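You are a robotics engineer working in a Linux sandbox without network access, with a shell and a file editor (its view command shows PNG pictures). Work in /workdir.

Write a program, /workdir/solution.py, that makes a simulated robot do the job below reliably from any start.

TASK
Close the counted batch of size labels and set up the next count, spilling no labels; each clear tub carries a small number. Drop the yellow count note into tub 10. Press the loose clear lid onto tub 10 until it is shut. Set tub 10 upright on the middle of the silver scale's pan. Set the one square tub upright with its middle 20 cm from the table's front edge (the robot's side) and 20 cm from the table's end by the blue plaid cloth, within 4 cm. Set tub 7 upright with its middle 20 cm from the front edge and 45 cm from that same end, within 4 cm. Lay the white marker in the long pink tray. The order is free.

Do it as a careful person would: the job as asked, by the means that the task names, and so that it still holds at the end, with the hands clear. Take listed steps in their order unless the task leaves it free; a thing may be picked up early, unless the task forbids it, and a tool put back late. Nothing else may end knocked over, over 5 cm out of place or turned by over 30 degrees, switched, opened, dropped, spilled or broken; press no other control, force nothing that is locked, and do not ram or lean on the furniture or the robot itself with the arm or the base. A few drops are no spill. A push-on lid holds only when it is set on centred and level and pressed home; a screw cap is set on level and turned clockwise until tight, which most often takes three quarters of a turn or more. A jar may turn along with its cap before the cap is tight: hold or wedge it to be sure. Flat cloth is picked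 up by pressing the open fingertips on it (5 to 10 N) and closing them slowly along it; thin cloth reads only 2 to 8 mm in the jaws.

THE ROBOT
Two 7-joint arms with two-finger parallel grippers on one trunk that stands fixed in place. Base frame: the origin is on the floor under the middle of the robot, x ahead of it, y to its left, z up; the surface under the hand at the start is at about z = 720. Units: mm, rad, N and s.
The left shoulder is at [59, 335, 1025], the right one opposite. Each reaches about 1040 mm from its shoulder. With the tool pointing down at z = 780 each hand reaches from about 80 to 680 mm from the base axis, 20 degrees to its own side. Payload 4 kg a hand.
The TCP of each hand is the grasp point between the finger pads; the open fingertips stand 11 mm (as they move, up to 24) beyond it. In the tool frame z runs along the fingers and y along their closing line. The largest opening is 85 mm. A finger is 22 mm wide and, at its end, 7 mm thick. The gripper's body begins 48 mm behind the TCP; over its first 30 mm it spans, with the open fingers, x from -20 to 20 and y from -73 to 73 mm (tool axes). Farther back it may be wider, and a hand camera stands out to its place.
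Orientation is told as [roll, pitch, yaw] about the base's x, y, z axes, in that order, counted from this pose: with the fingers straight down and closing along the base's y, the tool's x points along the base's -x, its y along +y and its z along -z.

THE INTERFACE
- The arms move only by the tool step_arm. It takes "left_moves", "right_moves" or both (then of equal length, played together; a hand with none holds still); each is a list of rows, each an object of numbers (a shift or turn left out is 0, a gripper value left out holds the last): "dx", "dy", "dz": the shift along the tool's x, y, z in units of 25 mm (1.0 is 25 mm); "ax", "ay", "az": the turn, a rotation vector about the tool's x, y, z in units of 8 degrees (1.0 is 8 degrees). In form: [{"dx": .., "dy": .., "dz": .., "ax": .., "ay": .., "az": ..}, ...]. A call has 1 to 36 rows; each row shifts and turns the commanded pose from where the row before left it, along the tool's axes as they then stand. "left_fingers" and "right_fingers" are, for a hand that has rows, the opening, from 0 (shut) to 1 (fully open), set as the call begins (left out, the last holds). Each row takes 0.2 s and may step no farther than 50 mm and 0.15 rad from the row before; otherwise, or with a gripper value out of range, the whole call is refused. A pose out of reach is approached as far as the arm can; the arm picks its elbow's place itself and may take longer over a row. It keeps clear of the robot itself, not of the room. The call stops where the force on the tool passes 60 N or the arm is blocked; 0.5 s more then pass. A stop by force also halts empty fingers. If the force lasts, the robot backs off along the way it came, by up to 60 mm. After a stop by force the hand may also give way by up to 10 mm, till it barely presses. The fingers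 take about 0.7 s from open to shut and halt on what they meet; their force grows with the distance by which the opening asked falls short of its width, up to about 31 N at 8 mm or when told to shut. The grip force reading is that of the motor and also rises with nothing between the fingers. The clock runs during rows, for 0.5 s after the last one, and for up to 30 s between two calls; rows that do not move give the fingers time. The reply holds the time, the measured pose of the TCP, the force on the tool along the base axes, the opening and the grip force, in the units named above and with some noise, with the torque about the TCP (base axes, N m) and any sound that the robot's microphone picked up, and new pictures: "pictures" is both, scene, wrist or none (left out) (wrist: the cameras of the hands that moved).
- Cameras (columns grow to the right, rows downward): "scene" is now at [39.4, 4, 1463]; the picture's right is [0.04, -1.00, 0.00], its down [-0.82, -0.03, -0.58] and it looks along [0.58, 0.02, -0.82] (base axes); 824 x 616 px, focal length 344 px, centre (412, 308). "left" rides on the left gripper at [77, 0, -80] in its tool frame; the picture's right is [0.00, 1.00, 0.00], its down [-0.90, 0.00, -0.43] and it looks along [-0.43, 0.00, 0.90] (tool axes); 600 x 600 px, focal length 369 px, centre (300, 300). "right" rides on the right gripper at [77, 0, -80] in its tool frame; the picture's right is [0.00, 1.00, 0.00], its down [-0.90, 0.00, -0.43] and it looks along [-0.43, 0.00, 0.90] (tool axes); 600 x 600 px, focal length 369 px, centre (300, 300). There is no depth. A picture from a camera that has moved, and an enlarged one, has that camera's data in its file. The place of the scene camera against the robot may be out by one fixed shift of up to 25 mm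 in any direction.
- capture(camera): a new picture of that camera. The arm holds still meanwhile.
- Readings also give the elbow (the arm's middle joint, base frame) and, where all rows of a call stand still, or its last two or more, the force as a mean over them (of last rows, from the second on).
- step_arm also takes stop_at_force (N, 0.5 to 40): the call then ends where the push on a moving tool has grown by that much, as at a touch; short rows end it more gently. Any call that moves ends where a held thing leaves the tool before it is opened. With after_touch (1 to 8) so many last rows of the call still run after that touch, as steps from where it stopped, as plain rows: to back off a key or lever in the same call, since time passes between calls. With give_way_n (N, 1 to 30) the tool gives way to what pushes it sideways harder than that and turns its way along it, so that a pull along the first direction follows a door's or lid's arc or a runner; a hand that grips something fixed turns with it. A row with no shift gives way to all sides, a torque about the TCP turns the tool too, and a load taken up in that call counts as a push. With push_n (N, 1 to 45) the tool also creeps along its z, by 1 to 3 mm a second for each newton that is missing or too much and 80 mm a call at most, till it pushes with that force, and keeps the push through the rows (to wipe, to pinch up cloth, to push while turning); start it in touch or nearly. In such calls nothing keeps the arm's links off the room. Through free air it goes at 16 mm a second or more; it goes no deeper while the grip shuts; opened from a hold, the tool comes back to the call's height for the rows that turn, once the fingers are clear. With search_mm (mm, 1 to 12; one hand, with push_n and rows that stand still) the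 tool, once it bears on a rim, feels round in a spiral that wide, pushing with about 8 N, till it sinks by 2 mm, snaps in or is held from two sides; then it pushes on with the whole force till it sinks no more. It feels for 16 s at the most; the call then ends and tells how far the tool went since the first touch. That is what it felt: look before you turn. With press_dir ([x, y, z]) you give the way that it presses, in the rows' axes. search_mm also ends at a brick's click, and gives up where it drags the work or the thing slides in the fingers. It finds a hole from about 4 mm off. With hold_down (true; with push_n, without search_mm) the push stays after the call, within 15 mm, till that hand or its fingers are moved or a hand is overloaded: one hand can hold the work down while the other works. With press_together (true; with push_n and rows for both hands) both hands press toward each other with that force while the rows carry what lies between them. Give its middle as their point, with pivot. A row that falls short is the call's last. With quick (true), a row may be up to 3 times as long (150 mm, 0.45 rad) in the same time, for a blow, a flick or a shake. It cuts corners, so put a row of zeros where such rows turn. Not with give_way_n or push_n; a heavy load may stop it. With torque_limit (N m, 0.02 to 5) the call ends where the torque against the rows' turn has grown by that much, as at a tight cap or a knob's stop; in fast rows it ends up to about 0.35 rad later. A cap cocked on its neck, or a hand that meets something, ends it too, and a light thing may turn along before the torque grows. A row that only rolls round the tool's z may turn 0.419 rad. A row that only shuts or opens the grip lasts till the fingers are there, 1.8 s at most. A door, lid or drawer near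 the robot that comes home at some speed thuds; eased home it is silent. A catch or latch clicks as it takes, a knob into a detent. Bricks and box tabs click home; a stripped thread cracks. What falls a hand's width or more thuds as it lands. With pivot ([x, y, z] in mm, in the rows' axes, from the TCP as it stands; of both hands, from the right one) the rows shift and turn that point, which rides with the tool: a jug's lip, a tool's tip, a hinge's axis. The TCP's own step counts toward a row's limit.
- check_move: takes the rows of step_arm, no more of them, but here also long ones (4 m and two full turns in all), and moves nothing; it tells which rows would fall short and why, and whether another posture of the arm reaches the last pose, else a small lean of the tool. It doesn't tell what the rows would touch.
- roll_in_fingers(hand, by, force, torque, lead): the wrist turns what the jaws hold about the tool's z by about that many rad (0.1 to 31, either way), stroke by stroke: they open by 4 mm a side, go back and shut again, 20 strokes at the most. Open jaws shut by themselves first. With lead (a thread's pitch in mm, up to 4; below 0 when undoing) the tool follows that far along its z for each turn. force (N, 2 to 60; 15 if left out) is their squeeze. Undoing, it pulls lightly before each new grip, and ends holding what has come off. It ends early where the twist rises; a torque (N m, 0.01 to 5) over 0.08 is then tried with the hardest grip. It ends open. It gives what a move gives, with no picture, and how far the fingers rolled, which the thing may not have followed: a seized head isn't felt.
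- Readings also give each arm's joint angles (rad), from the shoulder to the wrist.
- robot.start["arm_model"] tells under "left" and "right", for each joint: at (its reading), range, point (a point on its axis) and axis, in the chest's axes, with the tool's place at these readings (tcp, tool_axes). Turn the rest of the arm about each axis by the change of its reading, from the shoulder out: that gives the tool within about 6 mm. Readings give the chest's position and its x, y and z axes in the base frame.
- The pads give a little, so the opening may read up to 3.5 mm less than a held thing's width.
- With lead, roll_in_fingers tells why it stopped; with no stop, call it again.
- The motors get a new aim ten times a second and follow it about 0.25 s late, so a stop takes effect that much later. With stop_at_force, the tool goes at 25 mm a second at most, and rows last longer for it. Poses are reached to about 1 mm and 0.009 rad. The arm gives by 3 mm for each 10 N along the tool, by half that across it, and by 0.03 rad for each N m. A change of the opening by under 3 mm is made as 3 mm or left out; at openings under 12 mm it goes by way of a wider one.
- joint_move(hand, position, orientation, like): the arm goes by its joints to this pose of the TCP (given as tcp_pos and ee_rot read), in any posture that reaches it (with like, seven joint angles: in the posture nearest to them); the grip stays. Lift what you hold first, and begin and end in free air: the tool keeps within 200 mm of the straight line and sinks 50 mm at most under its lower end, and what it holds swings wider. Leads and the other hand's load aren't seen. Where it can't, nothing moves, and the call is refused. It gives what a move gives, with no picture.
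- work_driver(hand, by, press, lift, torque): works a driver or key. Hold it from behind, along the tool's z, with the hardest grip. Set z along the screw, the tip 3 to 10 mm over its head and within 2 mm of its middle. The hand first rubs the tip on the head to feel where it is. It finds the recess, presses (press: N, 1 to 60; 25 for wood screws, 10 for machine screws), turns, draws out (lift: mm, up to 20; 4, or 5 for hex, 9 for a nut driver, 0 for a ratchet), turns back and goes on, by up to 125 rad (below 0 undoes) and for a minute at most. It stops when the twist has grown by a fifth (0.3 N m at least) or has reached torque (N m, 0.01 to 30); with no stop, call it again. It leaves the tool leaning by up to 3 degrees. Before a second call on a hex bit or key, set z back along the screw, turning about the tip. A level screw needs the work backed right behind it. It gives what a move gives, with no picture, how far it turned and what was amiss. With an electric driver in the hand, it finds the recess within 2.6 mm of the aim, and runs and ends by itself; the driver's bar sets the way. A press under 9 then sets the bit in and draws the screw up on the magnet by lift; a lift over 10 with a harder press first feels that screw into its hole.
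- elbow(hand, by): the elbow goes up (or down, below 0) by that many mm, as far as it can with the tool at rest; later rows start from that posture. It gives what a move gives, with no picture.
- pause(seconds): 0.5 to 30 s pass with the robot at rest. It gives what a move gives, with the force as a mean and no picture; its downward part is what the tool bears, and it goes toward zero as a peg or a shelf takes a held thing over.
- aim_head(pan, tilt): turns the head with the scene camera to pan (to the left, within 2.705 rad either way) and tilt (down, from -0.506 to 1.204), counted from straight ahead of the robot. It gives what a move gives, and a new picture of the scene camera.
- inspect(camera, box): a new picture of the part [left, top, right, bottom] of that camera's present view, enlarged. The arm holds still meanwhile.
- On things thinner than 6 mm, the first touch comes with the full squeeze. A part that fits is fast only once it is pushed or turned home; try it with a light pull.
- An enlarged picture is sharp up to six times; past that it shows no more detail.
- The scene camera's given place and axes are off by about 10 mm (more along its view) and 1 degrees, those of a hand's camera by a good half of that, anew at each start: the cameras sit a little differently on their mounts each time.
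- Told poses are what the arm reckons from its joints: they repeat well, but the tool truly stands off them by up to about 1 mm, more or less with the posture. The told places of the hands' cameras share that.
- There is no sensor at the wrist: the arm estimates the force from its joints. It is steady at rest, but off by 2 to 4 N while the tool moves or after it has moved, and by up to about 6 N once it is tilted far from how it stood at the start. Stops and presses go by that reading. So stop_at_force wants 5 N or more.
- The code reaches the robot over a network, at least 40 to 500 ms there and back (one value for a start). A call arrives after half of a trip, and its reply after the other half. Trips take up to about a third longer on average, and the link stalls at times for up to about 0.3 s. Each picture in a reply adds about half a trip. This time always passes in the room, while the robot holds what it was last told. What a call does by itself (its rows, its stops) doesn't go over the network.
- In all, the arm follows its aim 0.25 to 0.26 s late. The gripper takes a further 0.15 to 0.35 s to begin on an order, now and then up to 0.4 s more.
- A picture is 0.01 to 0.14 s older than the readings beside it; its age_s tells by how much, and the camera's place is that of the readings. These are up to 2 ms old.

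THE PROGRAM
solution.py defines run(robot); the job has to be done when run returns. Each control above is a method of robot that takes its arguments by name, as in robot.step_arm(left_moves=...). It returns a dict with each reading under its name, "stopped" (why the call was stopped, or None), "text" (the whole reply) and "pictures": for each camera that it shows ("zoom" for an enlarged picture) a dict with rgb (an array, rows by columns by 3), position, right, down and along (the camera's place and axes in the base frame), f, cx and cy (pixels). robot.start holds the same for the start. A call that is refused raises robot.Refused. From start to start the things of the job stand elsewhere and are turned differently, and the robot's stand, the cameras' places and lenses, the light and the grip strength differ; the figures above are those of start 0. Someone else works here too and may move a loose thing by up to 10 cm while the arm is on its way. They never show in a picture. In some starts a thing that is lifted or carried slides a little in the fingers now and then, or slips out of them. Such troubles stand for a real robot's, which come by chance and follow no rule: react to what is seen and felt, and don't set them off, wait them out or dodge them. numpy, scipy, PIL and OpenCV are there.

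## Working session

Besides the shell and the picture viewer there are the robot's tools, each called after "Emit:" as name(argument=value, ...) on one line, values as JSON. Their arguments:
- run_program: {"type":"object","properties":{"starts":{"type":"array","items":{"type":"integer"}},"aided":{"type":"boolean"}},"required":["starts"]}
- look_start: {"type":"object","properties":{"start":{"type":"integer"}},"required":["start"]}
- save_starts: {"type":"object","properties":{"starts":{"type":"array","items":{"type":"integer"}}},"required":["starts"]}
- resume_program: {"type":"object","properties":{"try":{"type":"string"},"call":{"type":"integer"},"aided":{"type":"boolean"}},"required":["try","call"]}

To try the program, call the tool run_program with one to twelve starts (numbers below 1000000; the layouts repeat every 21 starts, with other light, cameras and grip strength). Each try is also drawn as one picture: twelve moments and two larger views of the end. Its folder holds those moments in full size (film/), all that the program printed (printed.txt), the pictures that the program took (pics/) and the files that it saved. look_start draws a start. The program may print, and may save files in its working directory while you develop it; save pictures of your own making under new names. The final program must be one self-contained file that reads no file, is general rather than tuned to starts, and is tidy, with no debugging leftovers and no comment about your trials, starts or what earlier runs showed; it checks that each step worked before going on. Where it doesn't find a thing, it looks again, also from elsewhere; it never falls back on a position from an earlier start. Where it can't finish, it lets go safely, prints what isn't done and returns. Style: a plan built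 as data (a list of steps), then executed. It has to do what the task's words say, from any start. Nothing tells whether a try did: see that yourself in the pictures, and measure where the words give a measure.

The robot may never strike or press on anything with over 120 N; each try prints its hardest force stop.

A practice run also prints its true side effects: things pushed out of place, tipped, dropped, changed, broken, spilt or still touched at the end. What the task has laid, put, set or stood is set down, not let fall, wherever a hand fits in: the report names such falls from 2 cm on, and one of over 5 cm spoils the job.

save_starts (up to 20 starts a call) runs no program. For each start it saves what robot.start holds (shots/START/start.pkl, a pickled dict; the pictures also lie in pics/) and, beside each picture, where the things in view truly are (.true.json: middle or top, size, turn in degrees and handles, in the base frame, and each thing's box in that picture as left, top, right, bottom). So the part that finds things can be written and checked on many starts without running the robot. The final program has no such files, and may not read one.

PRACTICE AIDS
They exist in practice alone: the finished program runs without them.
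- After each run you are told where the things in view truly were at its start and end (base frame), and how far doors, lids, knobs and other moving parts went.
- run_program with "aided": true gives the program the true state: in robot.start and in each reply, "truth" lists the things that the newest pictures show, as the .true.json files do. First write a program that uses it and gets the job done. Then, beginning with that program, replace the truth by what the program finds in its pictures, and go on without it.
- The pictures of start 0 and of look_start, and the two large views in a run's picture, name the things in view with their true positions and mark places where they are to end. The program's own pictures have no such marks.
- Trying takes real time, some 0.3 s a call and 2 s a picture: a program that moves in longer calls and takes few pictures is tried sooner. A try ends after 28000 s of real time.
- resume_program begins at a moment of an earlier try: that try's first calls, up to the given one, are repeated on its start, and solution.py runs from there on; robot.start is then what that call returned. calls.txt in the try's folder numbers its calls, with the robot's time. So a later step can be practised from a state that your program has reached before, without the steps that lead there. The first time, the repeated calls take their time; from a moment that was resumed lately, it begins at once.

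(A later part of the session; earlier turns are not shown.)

View /workdir/my/a.png

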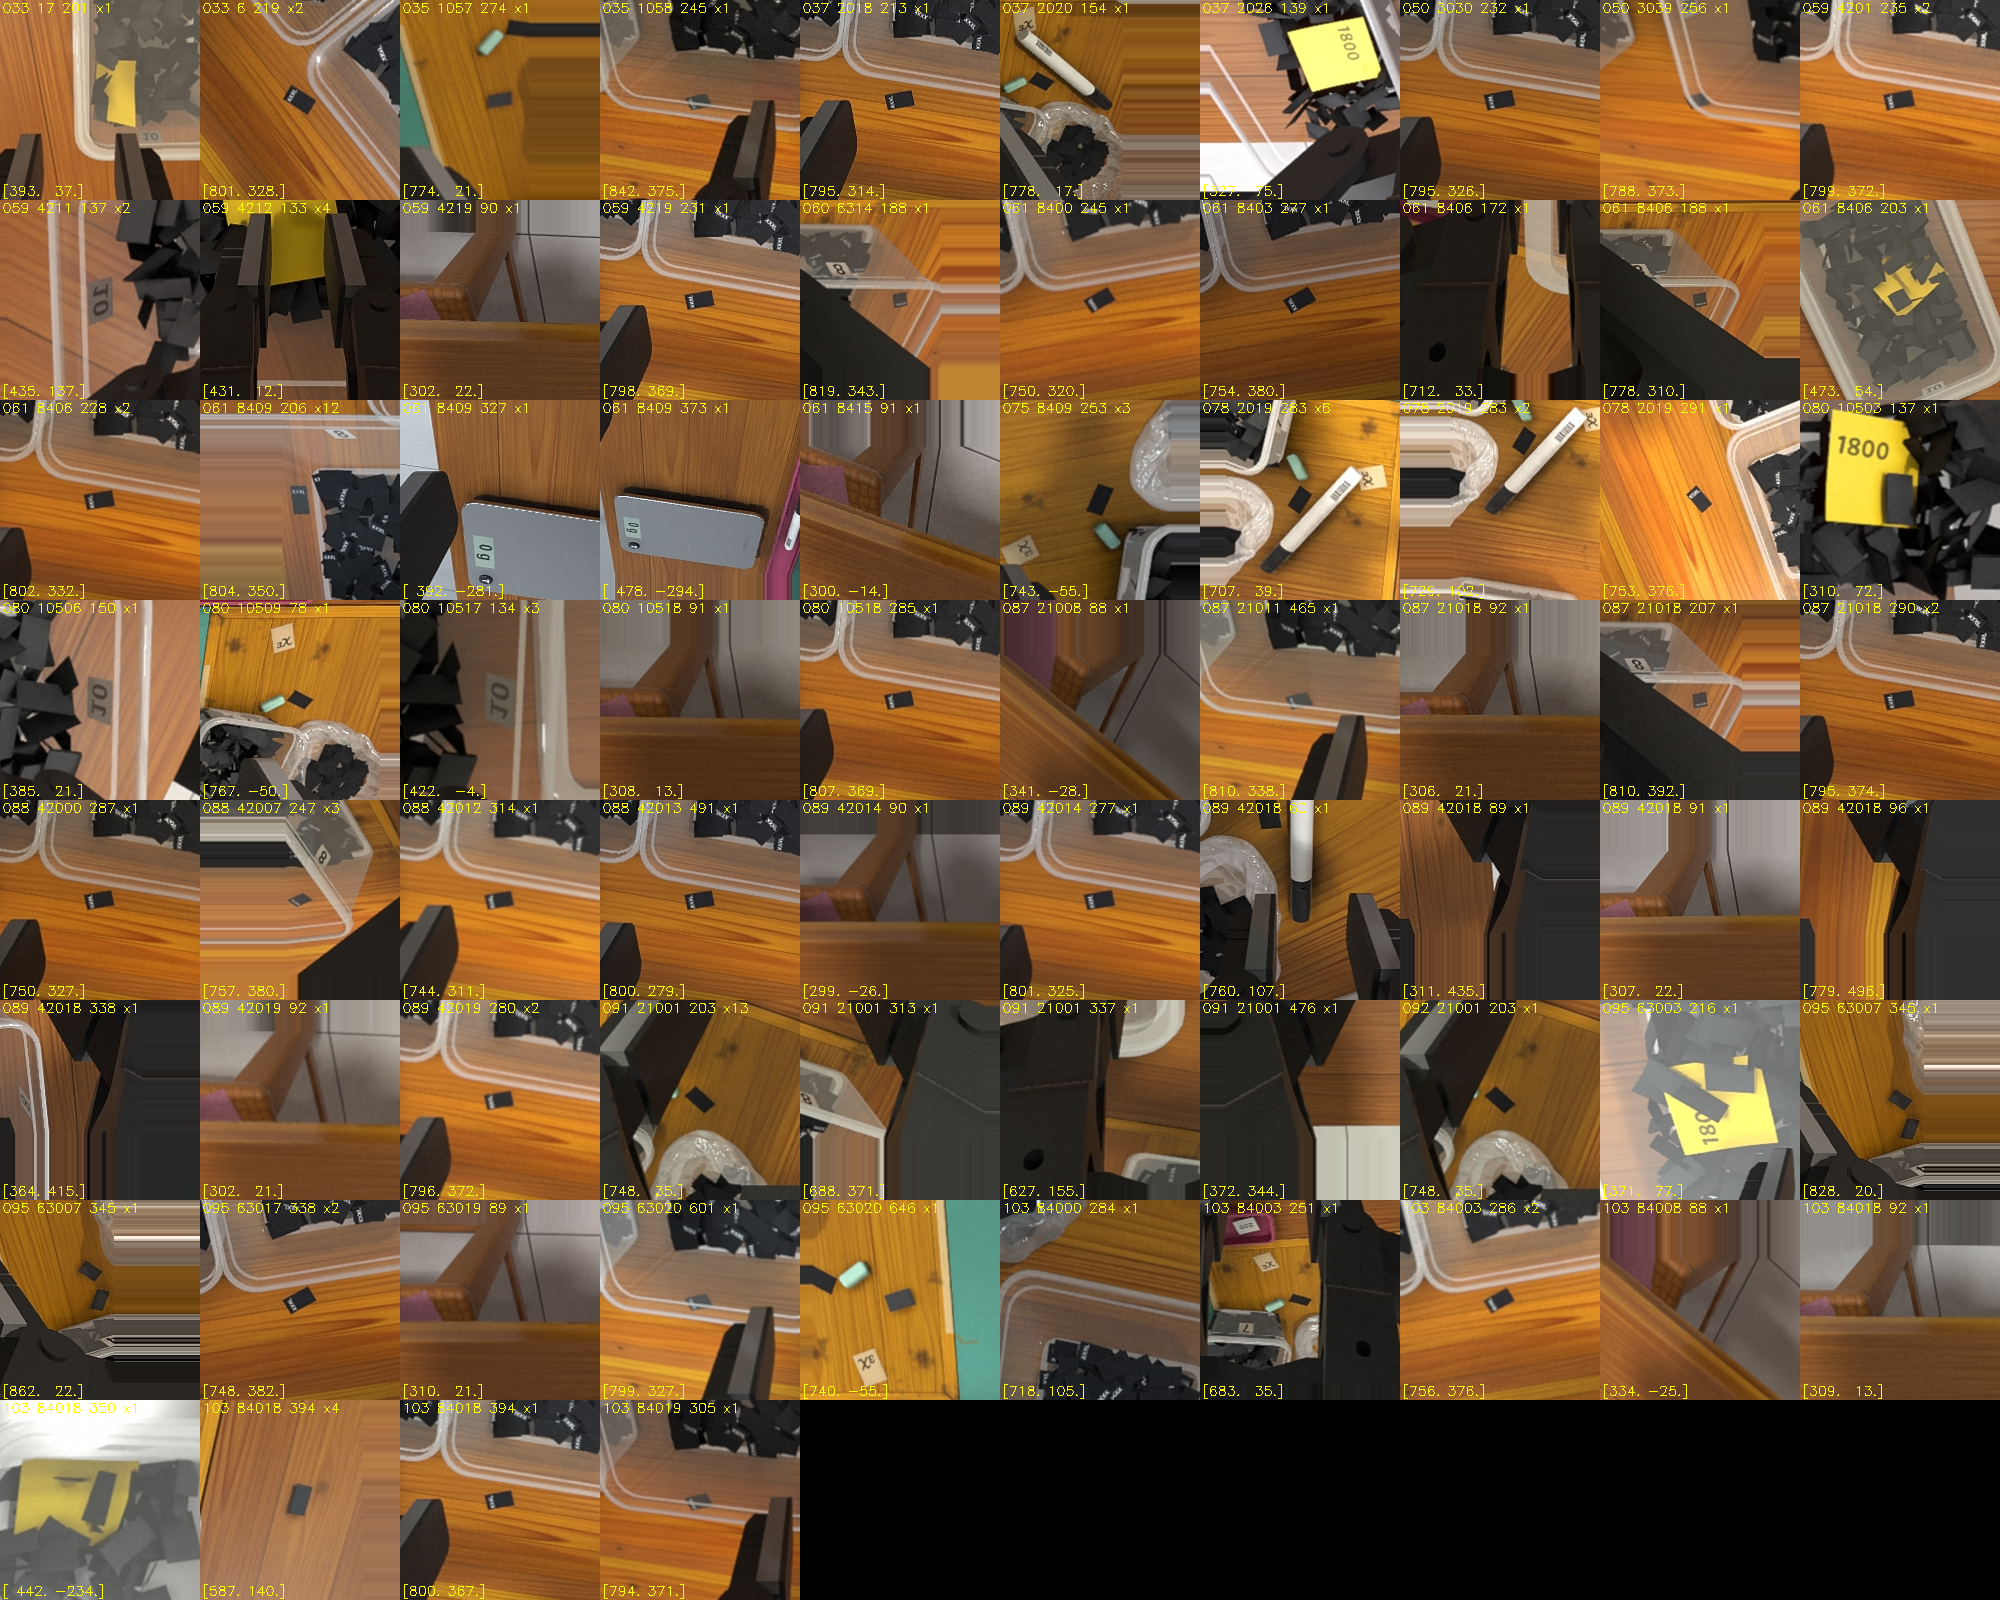

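```bash
cd /workdir && cmp solution.py dev/final_v4.py && echo same && wc -l solution.py && ls | head -50 && cat dev/loose.py && cat dev/ends.py
```

```text
same
1615 solution.py
dev
my
pics
runs
shots
solution.py
start0
summ.py
# loose.py prefix...: dark label-sized blobs lying on bare wood, by table position and first picture
import sys,glob,json,cv2,numpy as np
from multiprocessing import Pool
def scan(run):
    hits=[]
    for f in sorted(glob.glob(run+'/pics/*.png')):
        if 'zoom' in f or 'scene' in f: continue
        im=cv2.imread(f).astype('f4'); b,g,r=cv2.split(im); j=json.load(open(f[:-4]+'.json'))
        warm=(r-b)/(r+b+20); dark=((warm<0.12)&(r<135)).astype('u1'); wood=((warm>0.2)|(r>140)|(g>r+15))
        n,lab,st,ce=cv2.connectedComponentsWithStats(dark)
        for k in range(1,n):
            if not 60<st[k,4]<4000: continue
            x,y,w,h=st[k,:4]
            if x<3 or y<3 or x+w>597 or y+h>597: continue
            d=np.array(j['along'])+(ce[k,0]-300)/j['f']*np.array(j['right'])+(ce[k,1]-300)/j['f']*np.array(j['down'])
            if d[2]>-0.4: continue
            t=(721-j['position'][2])/d[2]; p=np.array(j['position'])+t*d
            area=st[k,4]*(t/j['f'])**2/abs(d[2])
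            if not 130<area<480: continue
            s=np.s_[max(y-8,0):y+h+8,max(x-8,0):x+w+8]; m=(lab[s]==k).astype('u1')
            ring=(cv2.dilate(m,np.ones((11,11),'u1'))-cv2.dilate(m,np.ones((5,5),'u1')))>0
            if ((warm[s]>0.2)&(g[s]>b[s]+8))[ring].mean()<0.6 or wood[s][ring].mean()<0.8 or (b[s]>g[s]+5)[ring].mean()>0.1: continue
            core=cv2.erode(m,np.ones((3,3),'u1'))>0
            if core.sum()<10 or g[s][core].std()>6 or p[0]<270: continue
            if st[k,4]/max(cv2.contourArea(cv2.convexHull(cv2.findNonZero(m))),1)<0.85: continue
            hits.append((int(f.split('/')[-1][:3]),p[:2],f,ce[k]))
    cl=[]
    for h in hits:
        for c in cl:
            if np.linalg.norm(c[0][1]-h[1])<22: c.append(h); break
        else: cl.append([h])
    return run,[c for c in cl if c[0][0]>55]
if __name__=='__main__':
    runs=sorted(r for p in sys.argv[1:] for r in glob.glob(f'/workdir/runs/{p}*') if len(glob.glob(r+'/pics/*.png'))>50)
    tiles=[]
    for run,cl in Pool(4).map(scan,runs):
        for c in cl:
            n,p,f,ce=c[0]
            t=cv2.getRectSubPix(cv2.imread(f),(200,200),tuple(map(float,ce))); cv2.putText(t,f'{run[14:17]} {run[23:]} {n} x{len(c)}',(2,12),0,.45,(0,255,255),1); cv2.putText(t,str(p.round()),(2,195),0,.45,(0,255,255),1); tiles.append(t)
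    print(len(runs),'runs',len(tiles),'blobs')
    while len(tiles)%10 or not tiles: tiles.append(np.zeros((200,200,3),'u1'))
    cv2.imwrite('/workdir/my/a.png',np.vstack([np.hstack(tiles[i:i+10]) for i in range(0,min(len(tiles),80),10)]))
# ends.py prefix: the last hand pictures of each try (tub on scale, square tub, tub 7) -> my/a.png
import sys,glob,json
from PIL import Image, ImageDraw
runs=sorted(sum((glob.glob(f'/workdir/runs/{p}*') for p in sys.argv[1:]),[]))
S=360
o=Image.new('RGB',(S*len(runs),S*3))
for i,r in enumerate(runs):
    fs=sorted(f for f in glob.glob(r+'/pics/*.png') if 'left' in f[-10:] or 'right' in f[-10:])
    for j,f in enumerate(fs[-3:]):
        m=Image.open(f).convert('RGB').crop((100,40,500,440)).resize((S,S),Image.LANCZOS); ImageDraw.Draw(m).text((4,4),r[-5:],fill=(255,255,0)); o.paste(m,(i*S,j*S))
o.save('/workdir/my/a.png')
```

Emit:
run_program(starts=[84001,84002,84005,84007,84011,84020])

```text
start 84001: the program ran to its end; ended at 663 s after 311 calls; force stops 0; side effects: none; picture: runs/104_start84001/film.png
truly, at the start (base frame, mm): count note middle [540.0, 310.0, 721.0], its own corners [[511.0, 323.0, 722.0], [526.0, 282.0, 722.0], [569.0, 297.0, 720.0], [554.0, 338.0, 720.0]], 100% lying open; number 10 tub middle [482.0, 89.0, 749.0], turned 14.0 degrees; kitchen scale pan top [488.0, -250.0, 738.0], turned -90.0 degrees; marker pen middle [734.0, 58.0, 727.0], turned -37.0 degrees; pen tray top [625.0, -185.0, 724.0], turned -90.0 degrees; number 7 tub middle [828.0, -34.0, 742.0], turned -101.0 degrees; square number 8 tub middle [750.0, 256.0, 756.0], turned -90.0 degrees; kitchen scale middle [470.0, -250.0, 729.0], turned -90.0 degrees; tub lid middle [500.0, -70.0, 723.0], turned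 -90.0 degrees; kitchen scale tare button middle [384.0, -305.0, 739.0], slid to -0.0 (shut 0.0, open 2.0); long pink tray middle [625.0, -185.0, 725.0], turned -90.0 degrees; xxxl size label middle [698.0, 293.0, 727.0], its own corners [[703.0, 306.0, 725.0], [689.0, 304.0, 725.0], [692.0, 280.0, 727.0], [706.0, 282.0, 728.0]], 100% lying open; xxxl size label middle [700.0, 264.0, 729.0], its own corners [[709.0, 274.0, 730.0], [695.0, 277.0, 729.0], [691.0, 253.0, 728.0], [704.0, 251.0, 730.0]], 100% lying open; xxxl size label middle [692.0, 232.0, 728.0], its own corners [[699.0, 244.0, 730.0], [686.0, 243.0, 725.0], [685.0, 220.0, 726.0], [698.0, 220.0, 733.0]], 100% lying open; xxxl size label middle [705.0, 286.0, 730.0], its own corners [[709.0, 272.0, 731.0], [718.0, 282.0, 733.0], [702.0, 299.0, 728.0], [692.0, 289.0, 728.0]], 100% lying open; xxxl size label middle [707.0, 258.0, 731.0], its own corners [[699.0, 247.0, 732.0], [693.0, 259.0, 732.0], [715.0, 269.0, 730.0], [721.0, 256.0, 730.0]], 100% lying open
truly, at the end (base frame, mm): count note middle [493.0, -191.0, 761.0], its own corners [[516.0, -204.0, 743.0], [517.0, -181.0, 781.0], [471.0, -179.0, 780.0], [470.0, -201.0, 742.0]], 67% lying open; number 10 tub middle [486.0, -249.0, 767.0], turned -1.0 degrees; kitchen scale pan top [488.0, -250.0, 738.0], turned -90.0 degrees; marker pen middle [627.0, -189.0, 731.0], turned 0.0 degrees; pen tray top [625.0, -185.0, 724.0], turned -90.0 degrees; number 7 tub middle [531.0, 99.0, 742.0], turned -101.0 degrees; square number 8 tub middle [534.0, 350.0, 756.0], turned -90.0 degrees; xxxl size label middle [498.0, 400.0, 728.0], its own corners [[488.0, 409.0, 726.0], [485.0, 395.0, 727.0], [509.0, 391.0, 729.0], [511.0, 404.0, 728.0]], 100%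 lying open; xxxl size label middle [482.0, 387.0, 727.0], its own corners [[486.0, 399.0, 725.0], [473.0, 397.0, 725.0], [477.0, 374.0, 727.0], [491.0, 376.0, 728.0]], 100% lying open; xxxl size label middle [488.0, 381.0, 730.0], its own corners [[492.0, 367.0, 731.0], [502.0, 377.0, 732.0], [485.0, 394.0, 728.0], [475.0, 384.0, 728.0]], 100% lying open; xxxl size label middle [516.0, 404.0, 729.0], its own corners [[504.0, 411.0, 729.0], [504.0, 397.0, 730.0], [528.0, 398.0, 728.0], [527.0, 412.0, 727.0]], 100% lying open; xxxl size label middle [502.0, 396.0, 727.0], its own corners [[515.0, 389.0, 728.0], [503.0, 382.0, 727.0], [490.0, 402.0, 726.0], [502.0, 409.0, 726.0]], 100% lying open; xxxl size label middle [512.0, 390.0, 730.0], its own corners [[526.0, 389.0, 730.0], [518.0, 378.0, 729.0], [498.0, 391.0, 731.0], [506.0, 403.0, 732.0]], 100% lying open; xxxl size label middle [503.0, 392.0, 726.0], its own corners [[491.0, 399.0, 726.0], [491.0, 385.0, 726.0], [515.0, 384.0, 726.0], [515.0, 398.0, 726.0]], 100% lying open; xxxl size label middle [485.0, 376.0, 726.0], its own corners [[496.0, 368.0, 726.0], [484.0, 362.0, 728.0], [473.0, 384.0, 725.0], [486.0, 390.0, 726.0]], 100% lying open; xxxl size label middle [498.0, 377.0, 729.0], its own corners [[507.0, 367.0, 729.0], [511.0, 381.0, 730.0], [488.0, 388.0, 728.0], [484.0, 374.0, 729.0]], 100% lying open
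truly, parts that move: kitchen scale tare button slides from 0 (shut) to 2 (open) mm: -0 at the start, -0 to -0 on the way, -0 at the end
All steps are done.

start 84002: the program ran to its end; ended at 643 s after 315 calls; force stops 0; side effects: none; picture: runs/104_start84002/film.png
truly, at the start (base frame, mm): count note middle [540.0, 260.0, 721.0], its own corners [[511.0, 273.0, 722.0], [526.0, 232.0, 722.0], [569.0, 247.0, 720.0], [554.0, 288.0, 720.0]], 100% lying open; number 10 tub middle [502.0, 44.0, 749.0], turned 12.0 degrees; kitchen scale pan top [488.0, -300.0, 738.0], turned -90.0 degrees; marker pen middle [734.0, 8.0, 727.0], turned -37.0 degrees; pen tray top [616.0, -240.0, 724.0], turned -90.0 degrees; number 7 tub middle [828.0, -84.0, 742.0], turned -101.0 degrees; square number 8 tub middle [750.0, 206.0, 756.0], turned -90.0 degrees; kitchen scale middle [470.0, -300.0, 729.0], turned -90.0 degrees; tub lid middle [500.0, -120.0, 723.0], turned -90.0 degrees; long pink tray middle [616.0, -240.0, 725.0], turned -90.0 degrees; kitchen scale tare button middle [384.0, -355.0, 739.0], slid to -0.0 (shut 0.0, open 2.0); count slip middle [616.0, -58.0, 724.0], its own corners [[604.0, -50.0, 725.0], [610.0, -71.0, 725.0], [627.0, -67.0, 725.0], [622.0, -45.0, 725.0]], 100% lying open; tape tag middle [683.0, -40.0, 721.0], turned -72.0 degrees; filled mailing bag middle [720.0, -413.0, 765.0]; eraser middle [754.0, -38.0, 723.0], turned -57.0 degrees; stray blank label middle [752.0, -8.0, 721.0], its own corners [[740.0, -15.0, 721.0], [752.0, -22.0, 721.0], [764.0, -1.0, 721.0], [751.0, 6.0, 721.0]], 100% lying open
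truly, at the end (base frame, mm): count note middle [481.0, -311.0, 757.0], its own corners [[507.0, -317.0, 774.0], [477.0, -285.0, 774.0], [453.0, -308.0, 743.0], [484.0, -339.0, 742.0]], 86% lying open; number 10 tub middle [492.0, -299.0, 767.0], turned -1.0 degrees; kitchen scale pan top [488.0, -300.0, 738.0], turned -90.0 degrees; marker pen middle [618.0, -241.0, 731.0], turned 1.0 degrees; pen tray top [616.0, -240.0, 724.0], turned -90.0 degrees; number 7 tub middle [531.0, 48.0, 742.0], turned -101.0 degrees; square number 8 tub middle [533.0, 300.0, 756.0], turned -90.0 degrees; tub lid middle [492.0, -299.0, 795.0], turned 180.0 degrees; kitchen scale tare button middle [384.0, -355.0, 739.0], slid to -0.0 (shut 0.0, open 2.0); xxxl size label middle [497.0, 349.0, 728.0], its own corners [[486.0, 358.0, 726.0], [483.0, 344.0, 728.0], [507.0, 340.0, 729.0], [510.0, 353.0, 728.0]], 100% lying open; xxxl size label middle [514.0, 354.0, 729.0], its own corners [[502.0, 360.0, 729.0], [503.0, 346.0, 730.0], [527.0, 347.0, 728.0], [526.0, 361.0, 727.0]], 100% lying open; xxxl size label middle [480.0, 336.0, 727.0], its own corners [[485.0, 349.0, 725.0], [471.0, 346.0, 725.0], [475.0, 323.0, 727.0], [489.0, 325.0, 728.0]], 100% lying open; xxxl size label middle [487.0, 330.0, 730.0], its own corners [[490.0, 316.0, 731.0], [500.0, 327.0, 732.0], [483.0, 343.0, 728.0], [473.0, 333.0, 728.0]], 100% lying open; xxxl size label middle [510.0, 340.0, 730.0], its own corners [[524.0, 339.0, 730.0], [516.0, 327.0, 729.0], [496.0, 341.0, 731.0], [504.0, 352.0, 732.0]], 100% lying open; xxxl size label middle [501.0, 341.0, 726.0], its own corners [[489.0, 348.0, 726.0], [489.0, 334.0, 726.0], [513.0, 334.0, 726.0], [513.0, 348.0, 726.0]], 100% lying open; xxxl size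 label middle [497.0, 300.0, 750.0], its own corners [[484.0, 297.0, 752.0], [494.0, 287.0, 752.0], [511.0, 303.0, 748.0], [501.0, 314.0, 749.0]], 100% lying open
truly, parts that move: kitchen scale tare button slides from 0 (shut) to 2 (open) mm: -0 at the start, -0 to -0 on the way, -0 at the end
All steps are done.

start 84005: the program ran to its end; ended at 622 s after 311 calls; force stops 0; side effects: none; picture: runs/104_start84005/film.png
truly, at the start (base frame, mm): count note middle [540.0, 210.0, 721.0], its own corners [[511.0, 223.0, 722.0], [526.0, 182.0, 722.0], [569.0, 197.0, 720.0], [554.0, 238.0, 720.0]], 100% lying open; number 10 tub middle [495.0, -28.0, 749.0], turned -91.0 degrees; kitchen scale pan top [488.0, -350.0, 738.0], turned -90.0 degrees; marker pen middle [734.0, -42.0, 727.0], turned -37.0 degrees; pen tray top [625.0, -285.0, 724.0], turned -90.0 degrees; number 7 tub middle [828.0, -134.0, 742.0], turned -101.0 degrees; square number 8 tub middle [750.0, 156.0, 756.0], turned -90.0 degrees; kitchen scale middle [470.0, -350.0, 729.0], turned -90.0 degrees; tub lid middle [500.0, -170.0, 723.0], turned -90.0 degrees; kitchen scale tare button middle [384.0, -405.0, 739.0], slid to -0.0 (shut 0.0, open 2.0); long pink tray middle [625.0, -285.0, 725.0], turned -90.0 degrees; count slip middle [626.0, -103.0, 724.0], its own corners [[615.0, -95.0, 725.0], [620.0, -116.0, 725.0], [638.0, -112.0, 725.0], [633.0, -90.0, 725.0]], 100% lying open; xxxl size label middle [692.0, 132.0, 728.0], its own corners [[698.0, 144.0, 730.0], [686.0, 143.0, 725.0], [685.0, 120.0, 726.0], [698.0, 120.0, 733.0]], 100% lying open; xxxl size label middle [698.0, 124.0, 729.0], its own corners [[694.0, 137.0, 727.0], [707.0, 135.0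, 731.0], [703.0, 111.0, 731.0], [690.0, 113.0, 728.0]], 100% lying open; xxxl size label middle [700.0, 164.0, 729.0], its own corners [[709.0, 174.0, 730.0], [695.0, 177.0, 729.0], [691.0, 153.0, 728.0], [704.0, 151.0, 730.0]], 100% lying open; xxxl size label middle [707.0, 158.0, 731.0], its own corners [[699.0, 147.0, 732.0], [693.0, 159.0, 732.0], [715.0, 169.0, 730.0], [721.0, 156.0, 730.0]], 100% lying open
truly, at the end (base frame, mm): count note middle [535.0, -360.0, 761.0], its own corners [[515.0, -337.0, 767.0], [551.0, -340.0, 742.0], [555.0, -385.0, 755.0], [519.0, -381.0, 779.0]], 90% lying open; number 10 tub middle [488.0, -345.0, 767.0], turned -89.0 degrees; kitchen scale pan top [488.0, -350.0, 738.0], turned -90.0 degrees; marker pen middle [629.0, -288.0, 731.0], turned 0.0 degrees; pen tray top [626.0, -285.0, 724.0], turned -90.0 degrees; number 7 tub middle [530.0, -1.0, 742.0], turned -101.0 degrees; square number 8 tub middle [532.0, 249.0, 756.0], turned -90.0 degrees; tub lid middle [487.0, -345.0, 796.0], turned -90.0 degrees; kitchen scale tare button middle [384.0, -405.0, 739.0], slid to -0.0 (shut 0.0, open 2.0); kitchen scale middle [470.0, -350.0, 729.0], turned -90.0 degrees; xxxl size label middle [514.0, 304.0, 729.0], its own corners [[502.0, 310.0, 729.0], [503.0, 296.0, 730.0], [526.0, 297.0, 728.0], [526.0, 311.0, 727.0]], 100% lying open; xxxl size label middle [480.0, 286.0, 727.0], its own corners [[486.0, 299.0, 725.0], [472.0, 297.0, 725.0], [475.0, 273.0, 727.0], [489.0, 275.0, 728.0]], 100% lying open; xxxl size label middle [510.0, 290.0, 730.0], its own corners [[524.0, 289.0, 730.0], [516.0, 277.0, 729.0], [496.0, 291.0, 731.0], [504.0, 302.0, 732.0]], 100% lying open; xxxl size label middle [487.0, 280.0, 730.0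], its own corners [[490.0, 266.0, 731.0], [500.0, 276.0, 732.0], [483.0, 293.0, 728.0], [473.0, 283.0, 728.0]], 100% lying open; xxxl size label middle [533.0, 300.0, 730.0], its own corners [[544.0, 308.0, 729.0], [532.0, 314.0, 726.0], [521.0, 293.0, 730.0], [533.0, 287.0, 734.0]], 100% lying open; xxxl size label middle [483.0, 275.0, 726.0], its own corners [[495.0, 267.0, 726.0], [482.0, 262.0, 728.0], [472.0, 283.0, 725.0], [485.0, 289.0, 726.0]], 100% lying open
truly, parts that move: kitchen scale tare button slides from 0 (shut) to 2 (open) mm: -0 at the start, -0 to -0 on the way, -0 at the end
All steps are done.

start 84007: the program ran to its end; ended at 660 s after 326 calls; force stops 0; side effects: none; picture: runs/104_start84007/film.png
truly, at the start (base frame, mm): count note middle [490.0, 310.0, 721.0], its own corners [[461.0, 323.0, 722.0], [476.0, 282.0, 722.0], [519.0, 297.0, 720.0], [504.0, 338.0, 720.0]], 100% lying open; number 10 tub middle [380.0, 99.0, 749.0], turned -123.0 degrees; kitchen scale pan top [438.0, -250.0, 738.0], turned -90.0 degrees; marker pen middle [684.0, 58.0, 727.0], turned -37.0 degrees; pen tray top [575.0, -185.0, 724.0], turned -90.0 degrees; number 7 tub middle [778.0, -34.0, 742.0], turned -101.0 degrees; work table top [665.0, -300.0, 720.0], turned -90.0 degrees; square number 8 tub middle [700.0, 256.0, 756.0], turned -90.0 degrees; tub lid middle [450.0, -70.0, 723.0], turned -90.0 degrees; xxxl size label middle [642.0, 232.0, 728.0], its own corners [[649.0, 244.0, 730.0], [636.0, 243.0, 725.0], [635.0, 220.0, 726.0], [648.0, 220.0, 733.0]], 100% lying open; xxxl size label middle [650.0, 264.0, 729.0], its own corners [[659.0, 274.0, 730.0], [645.0, 277.0, 729.0], [641.0, 253.0, 728.0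], [654.0, 251.0, 730.0]], 100% lying open; kitchen scale middle [420.0, -250.0, 729.0], turned -90.0 degrees; xxxl size label middle [648.0, 224.0, 729.0], its own corners [[644.0, 237.0, 727.0], [657.0, 235.0, 731.0], [653.0, 211.0, 731.0], [640.0, 213.0, 728.0]], 100% lying open; xxxl size label middle [657.0, 258.0, 731.0], its own corners [[649.0, 247.0, 732.0], [643.0, 259.0, 732.0], [665.0, 269.0, 730.0], [671.0, 256.0, 730.0]], 100% lying open; xxxl size label middle [655.0, 286.0, 730.0], its own corners [[659.0, 272.0, 731.0], [668.0, 282.0, 733.0], [652.0, 299.0, 728.0], [642.0, 289.0, 728.0]], 100% lying open; xxl size label middle [651.0, 248.0, 727.0], its own corners [[653.0, 234.0, 726.0], [640.0, 240.0, 725.0], [649.0, 262.0, 728.0], [662.0, 256.0, 728.0]], 100% lying open
truly, at the end (base frame, mm): count note middle [477.0, -232.0, 766.0], its own corners [[467.0, -250.0, 742.0], [506.0, -243.0, 760.0], [486.0, -216.0, 791.0], [447.0, -222.0, 772.0]], 71% lying open; number 10 tub middle [440.0, -245.0, 767.0], turned -91.0 degrees; kitchen scale pan top [438.0, -250.0, 738.0], turned -90.0 degrees; marker pen middle [572.0, -190.0, 731.0], turned -1.0 degrees; pen tray top [572.0, -185.0, 724.0], turned -90.0 degrees; number 7 tub middle [481.0, 98.0, 742.0], turned -101.0 degrees; work table top [665.0, -300.0, 720.0], turned -90.0 degrees; square number 8 tub middle [483.0, 349.0, 756.0], turned -90.0 degrees; xxxl size label middle [448.0, 399.0, 728.0], its own corners [[437.0, 408.0, 726.0], [435.0, 394.0, 728.0], [458.0, 389.0, 729.0], [461.0, 403.0, 728.0]], 100% lying open; xxxl size label middle [431.0, 385.0, 727.0], its own corners [[436.0, 398.0, 725.0], [422.0, 396.0, 725.0], [426.0, 373.0, 727.0], [440.0, 375.0, 728.0]], 100% lying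 open; xxxl size label middle [438.0, 379.0, 730.0], its own corners [[442.0, 366.0, 731.0], [452.0, 376.0, 732.0], [435.0, 392.0, 728.0], [425.0, 382.0, 728.0]], 100% lying open; xxxl size label middle [484.0, 400.0, 730.0], its own corners [[495.0, 408.0, 729.0], [483.0, 413.0, 726.0], [473.0, 391.0, 731.0], [486.0, 387.0, 734.0]], 100% lying open; xxxl size label middle [452.0, 391.0, 726.0], its own corners [[440.0, 398.0, 726.0], [440.0, 384.0, 726.0], [464.0, 383.0, 726.0], [464.0, 397.0, 726.0]], 100% lying open; xxxl size label middle [447.0, 376.0, 729.0], its own corners [[456.0, 366.0, 729.0], [460.0, 379.0, 730.0], [438.0, 386.0, 728.0], [433.0, 373.0, 729.0]], 100% lying open; xxxl size label middle [434.0, 375.0, 726.0], its own corners [[445.0, 367.0, 726.0], [433.0, 361.0, 728.0], [423.0, 383.0, 725.0], [435.0, 389.0, 726.0]], 100% lying open; xxxl size label middle [470.0, 378.0, 731.0], its own corners [[457.0, 380.0, 731.0], [466.0, 391.0, 732.0], [484.0, 376.0, 730.0], [475.0, 365.0, 730.0]], 100% lying open
truly, parts that move: kitchen scale tare button slides from 0 (shut) to 2 (open) mm: -0 at the start, -0 to -0 on the way, -0 at the end
All steps are done.

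start 84011: the program ran to its end; ended at 657 s after 317 calls; force stops 0; side effects: none; picture: runs/104_start84011/film.png
truly, at the start (base frame, mm): count note middle [540.0, 260.0, 721.0], its own corners [[511.0, 273.0, 722.0], [526.0, 232.0, 722.0], [569.0, 247.0, 720.0], [554.0, 288.0, 720.0]], 100% lying open; number 10 tub middle [482.0, 59.0, 749.0], turned -152.0 degrees; kitchen scale pan top [488.0, -300.0, 738.0], turned -90.0 degrees; marker pen middle [734.0, 8.0, 727.0], turned -37.0 degrees; pen tray top [625.0, -235.0, 724.0], turned -90.0 degrees; number 7 tub middle [828.0, -84.0, 742.0], turned -101.0 degrees; square number 8 tub middle [750.0, 206.0, 756.0], turned -90.0 degrees; kitchen scale middle [470.0, -300.0, 729.0], turned -90.0 degrees; tub lid middle [500.0, -120.0, 723.0], turned -90.0 degrees; long pink tray middle [625.0, -235.0, 725.0], turned -90.0 degrees; kitchen scale tare button middle [384.0, -355.0, 739.0], slid to -0.0 (shut 0.0, open 2.0); count slip middle [626.0, -53.0, 724.0], its own corners [[615.0, -45.0, 725.0], [620.0, -66.0, 725.0], [638.0, -62.0, 725.0], [633.0, -40.0, 725.0]], 100% lying open; xxxl size label middle [692.0, 182.0, 728.0], its own corners [[698.0, 194.0, 730.0], [686.0, 193.0, 725.0], [685.0, 170.0, 726.0], [698.0, 170.0, 733.0]], 100% lying open; xxxl size label middle [698.0, 174.0, 729.0], its own corners [[694.0, 187.0, 727.0], [707.0, 185.0, 731.0], [703.0, 161.0, 731.0], [690.0, 163.0, 728.0]], 100% lying open; xxxl size label middle [700.0, 214.0, 729.0], its own corners [[709.0, 224.0, 730.0], [695.0, 227.0, 729.0], [691.0, 203.0, 728.0], [704.0, 201.0, 730.0]], 100% lying open; xxl size label middle [701.0, 198.0, 727.0], its own corners [[703.0, 184.0, 726.0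], [690.0, 190.0, 725.0], [699.0, 212.0, 728.0], [712.0, 206.0, 728.0]], 100% lying open
truly, at the end (base frame, mm): count note middle [510.0, -297.0, 765.0], its own corners [[526.0, -277.0, 746.0], [532.0, -293.0, 787.0], [494.0, -318.0, 783.0], [488.0, -302.0, 742.0]], 50% lying open; number 10 tub middle [487.0, -300.0, 767.0], turned 179.0 degrees; kitchen scale pan top [488.0, -300.0, 738.0], turned -90.0 degrees; marker pen middle [622.0, -236.0, 731.0], turned 1.0 degrees; pen tray top [621.0, -235.0, 724.0], turned -90.0 degrees; number 7 tub middle [531.0, 50.0, 742.0], turned -101.0 degrees; square number 8 tub middle [533.0, 299.0, 756.0], turned -90.0 degrees; tub lid middle [487.0, -300.0, 795.0], turned 180.0 degrees; kitchen scale tare button middle [384.0, -355.0, 739.0], slid to -0.0 (shut 0.0, open 2.0); xxxl size label middle [497.0, 349.0, 728.0], its own corners [[486.0, 358.0, 726.0], [484.0, 344.0, 728.0], [507.0, 340.0, 729.0], [510.0, 353.0, 728.0]], 100% lying open; xxxl size label middle [514.0, 354.0, 729.0], its own corners [[502.0, 360.0, 729.0], [503.0, 346.0, 730.0], [527.0, 347.0, 728.0], [526.0, 361.0, 727.0]], 100% lying open; xxxl size label middle [480.0, 336.0, 727.0], its own corners [[485.0, 349.0, 725.0], [472.0, 347.0, 725.0], [475.0, 323.0, 727.0], [489.0, 325.0, 728.0]], 100% lying open; xxxl size label middle [487.0, 330.0, 730.0], its own corners [[491.0, 317.0, 731.0], [500.0, 327.0, 732.0], [483.0, 343.0, 728.0], [474.0, 333.0, 728.0]], 100% lying open; xxxl size label middle [510.0, 340.0, 730.0], its own corners [[524.0, 339.0, 730.0], [516.0, 327.0, 729.0], [496.0, 341.0, 731.0], [505.0, 352.0, 732.0]], 100% lying open; xxxl size label middle [501.0, 341.0, 726.0], its own corners [[489.0, 348.0, 726.0], [489.0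, 334.0, 726.0], [513.0, 334.0, 726.0], [513.0, 348.0, 726.0]], 100% lying open; xxxl size label middle [494.0, 301.0, 749.0], its own corners [[486.0, 289.0, 750.0], [480.0, 302.0, 749.0], [502.0, 312.0, 747.0], [508.0, 300.0, 747.0]], 100% lying open
truly, parts that move: kitchen scale tare button slides from 0 (shut) to 2 (open) mm: -0 at the start, -0 to -0 on the way, -0 at the end
All steps are done.

start 84020: the program ran to its end; ended at 593 s after 306 calls; force stops 0; side effects: none; picture: runs/104_start84020/film.png
truly, at the start (base frame, mm): count note middle [540.0, 260.0, 721.0], its own corners [[511.0, 273.0, 722.0], [526.0, 232.0, 722.0], [569.0, 247.0, 720.0], [554.0, 288.0, 720.0]], 100% lying open; number 10 tub middle [484.0, 52.0, 749.0], turned -82.0 degrees; kitchen scale pan top [488.0, -300.0, 738.0], turned -90.0 degrees; marker pen middle [734.0, 8.0, 727.0], turned -37.0 degrees; pen tray top [626.0, -235.0, 724.0], turned -90.0 degrees; number 7 tub middle [828.0, -84.0, 742.0], turned -101.0 degrees; square number 8 tub middle [749.0, 207.0, 756.0], turned -90.0 degrees; xxxl size label middle [697.0, 243.0, 727.0], its own corners [[703.0, 256.0, 725.0], [689.0, 254.0, 725.0], [692.0, 230.0, 727.0], [706.0, 232.0, 728.0]], 100% lying open; tub lid middle [500.0, -120.0, 723.0], turned -90.0 degrees; xxxl size label middle [700.0, 214.0, 729.0], its own corners [[709.0, 224.0, 730.0], [695.0, 227.0, 729.0], [691.0, 203.0, 728.0], [704.0, 201.0, 730.0]], 100% lying open; xxxl size label middle [705.0, 236.0, 730.0], its own corners [[709.0, 222.0, 731.0], [718.0, 232.0, 733.0], [702.0, 249.0, 728.0], [692.0, 239.0, 728.0]], 100% lying open; xxxl size label middle [692.0, 182.0, 728.0], its own corners [[698.0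, 194.0, 730.0], [686.0, 194.0, 725.0], [685.0, 170.0, 726.0], [698.0, 170.0, 733.0]], 100% lying open; xxxl size label middle [707.0, 208.0, 731.0], its own corners [[699.0, 197.0, 732.0], [693.0, 210.0, 732.0], [715.0, 219.0, 730.0], [721.0, 206.0, 730.0]], 100% lying open; xxl size label middle [701.0, 198.0, 727.0], its own corners [[703.0, 184.0, 726.0], [690.0, 190.0, 725.0], [699.0, 212.0, 728.0], [712.0, 206.0, 728.0]], 100% lying open; xxxl size label middle [711.0, 207.0, 732.0], its own corners [[698.0, 205.0, 733.0], [707.0, 194.0, 734.0], [725.0, 210.0, 730.0], [715.0, 221.0, 731.0]], 100% lying open; xxxl size label middle [714.0, 256.0, 728.0], its own corners [[703.0, 265.0, 727.0], [700.0, 251.0, 728.0], [724.0, 247.0, 729.0], [727.0, 260.0, 728.0]], 100% lying open
truly, at the end (base frame, mm): count note middle [531.0, -271.0, 761.0], its own corners [[507.0, -282.0, 742.0], [508.0, -258.0, 779.0], [554.0, -259.0, 779.0], [553.0, -284.0, 742.0]], 62% lying open; number 10 tub middle [488.0, -301.0, 767.0], turned -92.0 degrees; kitchen scale pan top [488.0, -300.0, 738.0], turned -90.0 degrees; marker pen middle [622.0, -237.0, 731.0], turned 1.0 degrees; pen tray top [623.0, -235.0, 724.0], turned -90.0 degrees; number 7 tub middle [531.0, 49.0, 742.0], turned -101.0 degrees; square number 8 tub middle [532.0, 299.0, 756.0], turned -90.0 degrees; tub lid middle [488.0, -301.0, 796.0], turned -90.0 degrees; kitchen scale tare button middle [384.0, -355.0, 739.0], slid to -0.0 (shut 0.0, open 2.0); xxxl size label middle [496.0, 349.0, 728.0], its own corners [[486.0, 358.0, 726.0], [483.0, 344.0, 728.0], [507.0, 339.0, 729.0], [509.0, 353.0, 728.0]], 100% lying open; xxxl size label middle [514.0, 353.0, 729.0], its own corners [[502.0, 360.0, 729.0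], [502.0, 346.0, 730.0], [526.0, 347.0, 728.0], [526.0, 361.0, 727.0]], 100% lying open; xxxl size label middle [480.0, 336.0, 727.0], its own corners [[485.0, 348.0, 725.0], [471.0, 346.0, 725.0], [475.0, 323.0, 727.0], [489.0, 325.0, 728.0]], 100% lying open; xxxl size label middle [500.0, 344.0, 727.0], its own corners [[513.0, 338.0, 728.0], [501.0, 331.0, 727.0], [488.0, 351.0, 726.0], [500.0, 358.0, 726.0]], 100% lying open; xxxl size label middle [487.0, 330.0, 730.0], its own corners [[490.0, 316.0, 731.0], [500.0, 327.0, 732.0], [483.0, 343.0, 728.0], [473.0, 333.0, 728.0]], 100% lying open; xxxl size label middle [510.0, 340.0, 730.0], its own corners [[524.0, 339.0, 730.0], [516.0, 327.0, 729.0], [496.0, 341.0, 731.0], [504.0, 352.0, 732.0]], 100% lying open; xxxl size label middle [501.0, 341.0, 726.0], its own corners [[489.0, 348.0, 726.0], [489.0, 334.0, 726.0], [513.0, 333.0, 726.0], [513.0, 347.0, 726.0]], 100% lying open
truly, parts that move: kitchen scale tare button slides from 0 (shut) to 2 (open) mm: -0 at the start, -0 to -0 on the way, -0 at the end
All steps are done.
```

```bash
cd /workdir && python3 dev/ends.py 104 && cp my/a.png my/ends104.png && python3 dev/loose.py 104 && cp my/a.png my/loose104.png; for r in runs/104*; do echo $r; cat $r/printed.txt | head -20; done
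```

```text
6 runs 2 blobs
runs/104_start84001
All steps are done.
runs/104_start84002
All steps are done.
runs/104_start84005
All steps are done.
runs/104_start84007
All steps are done.
runs/104_start84011
All steps are done.
runs/104_start84020
All steps are done.
```

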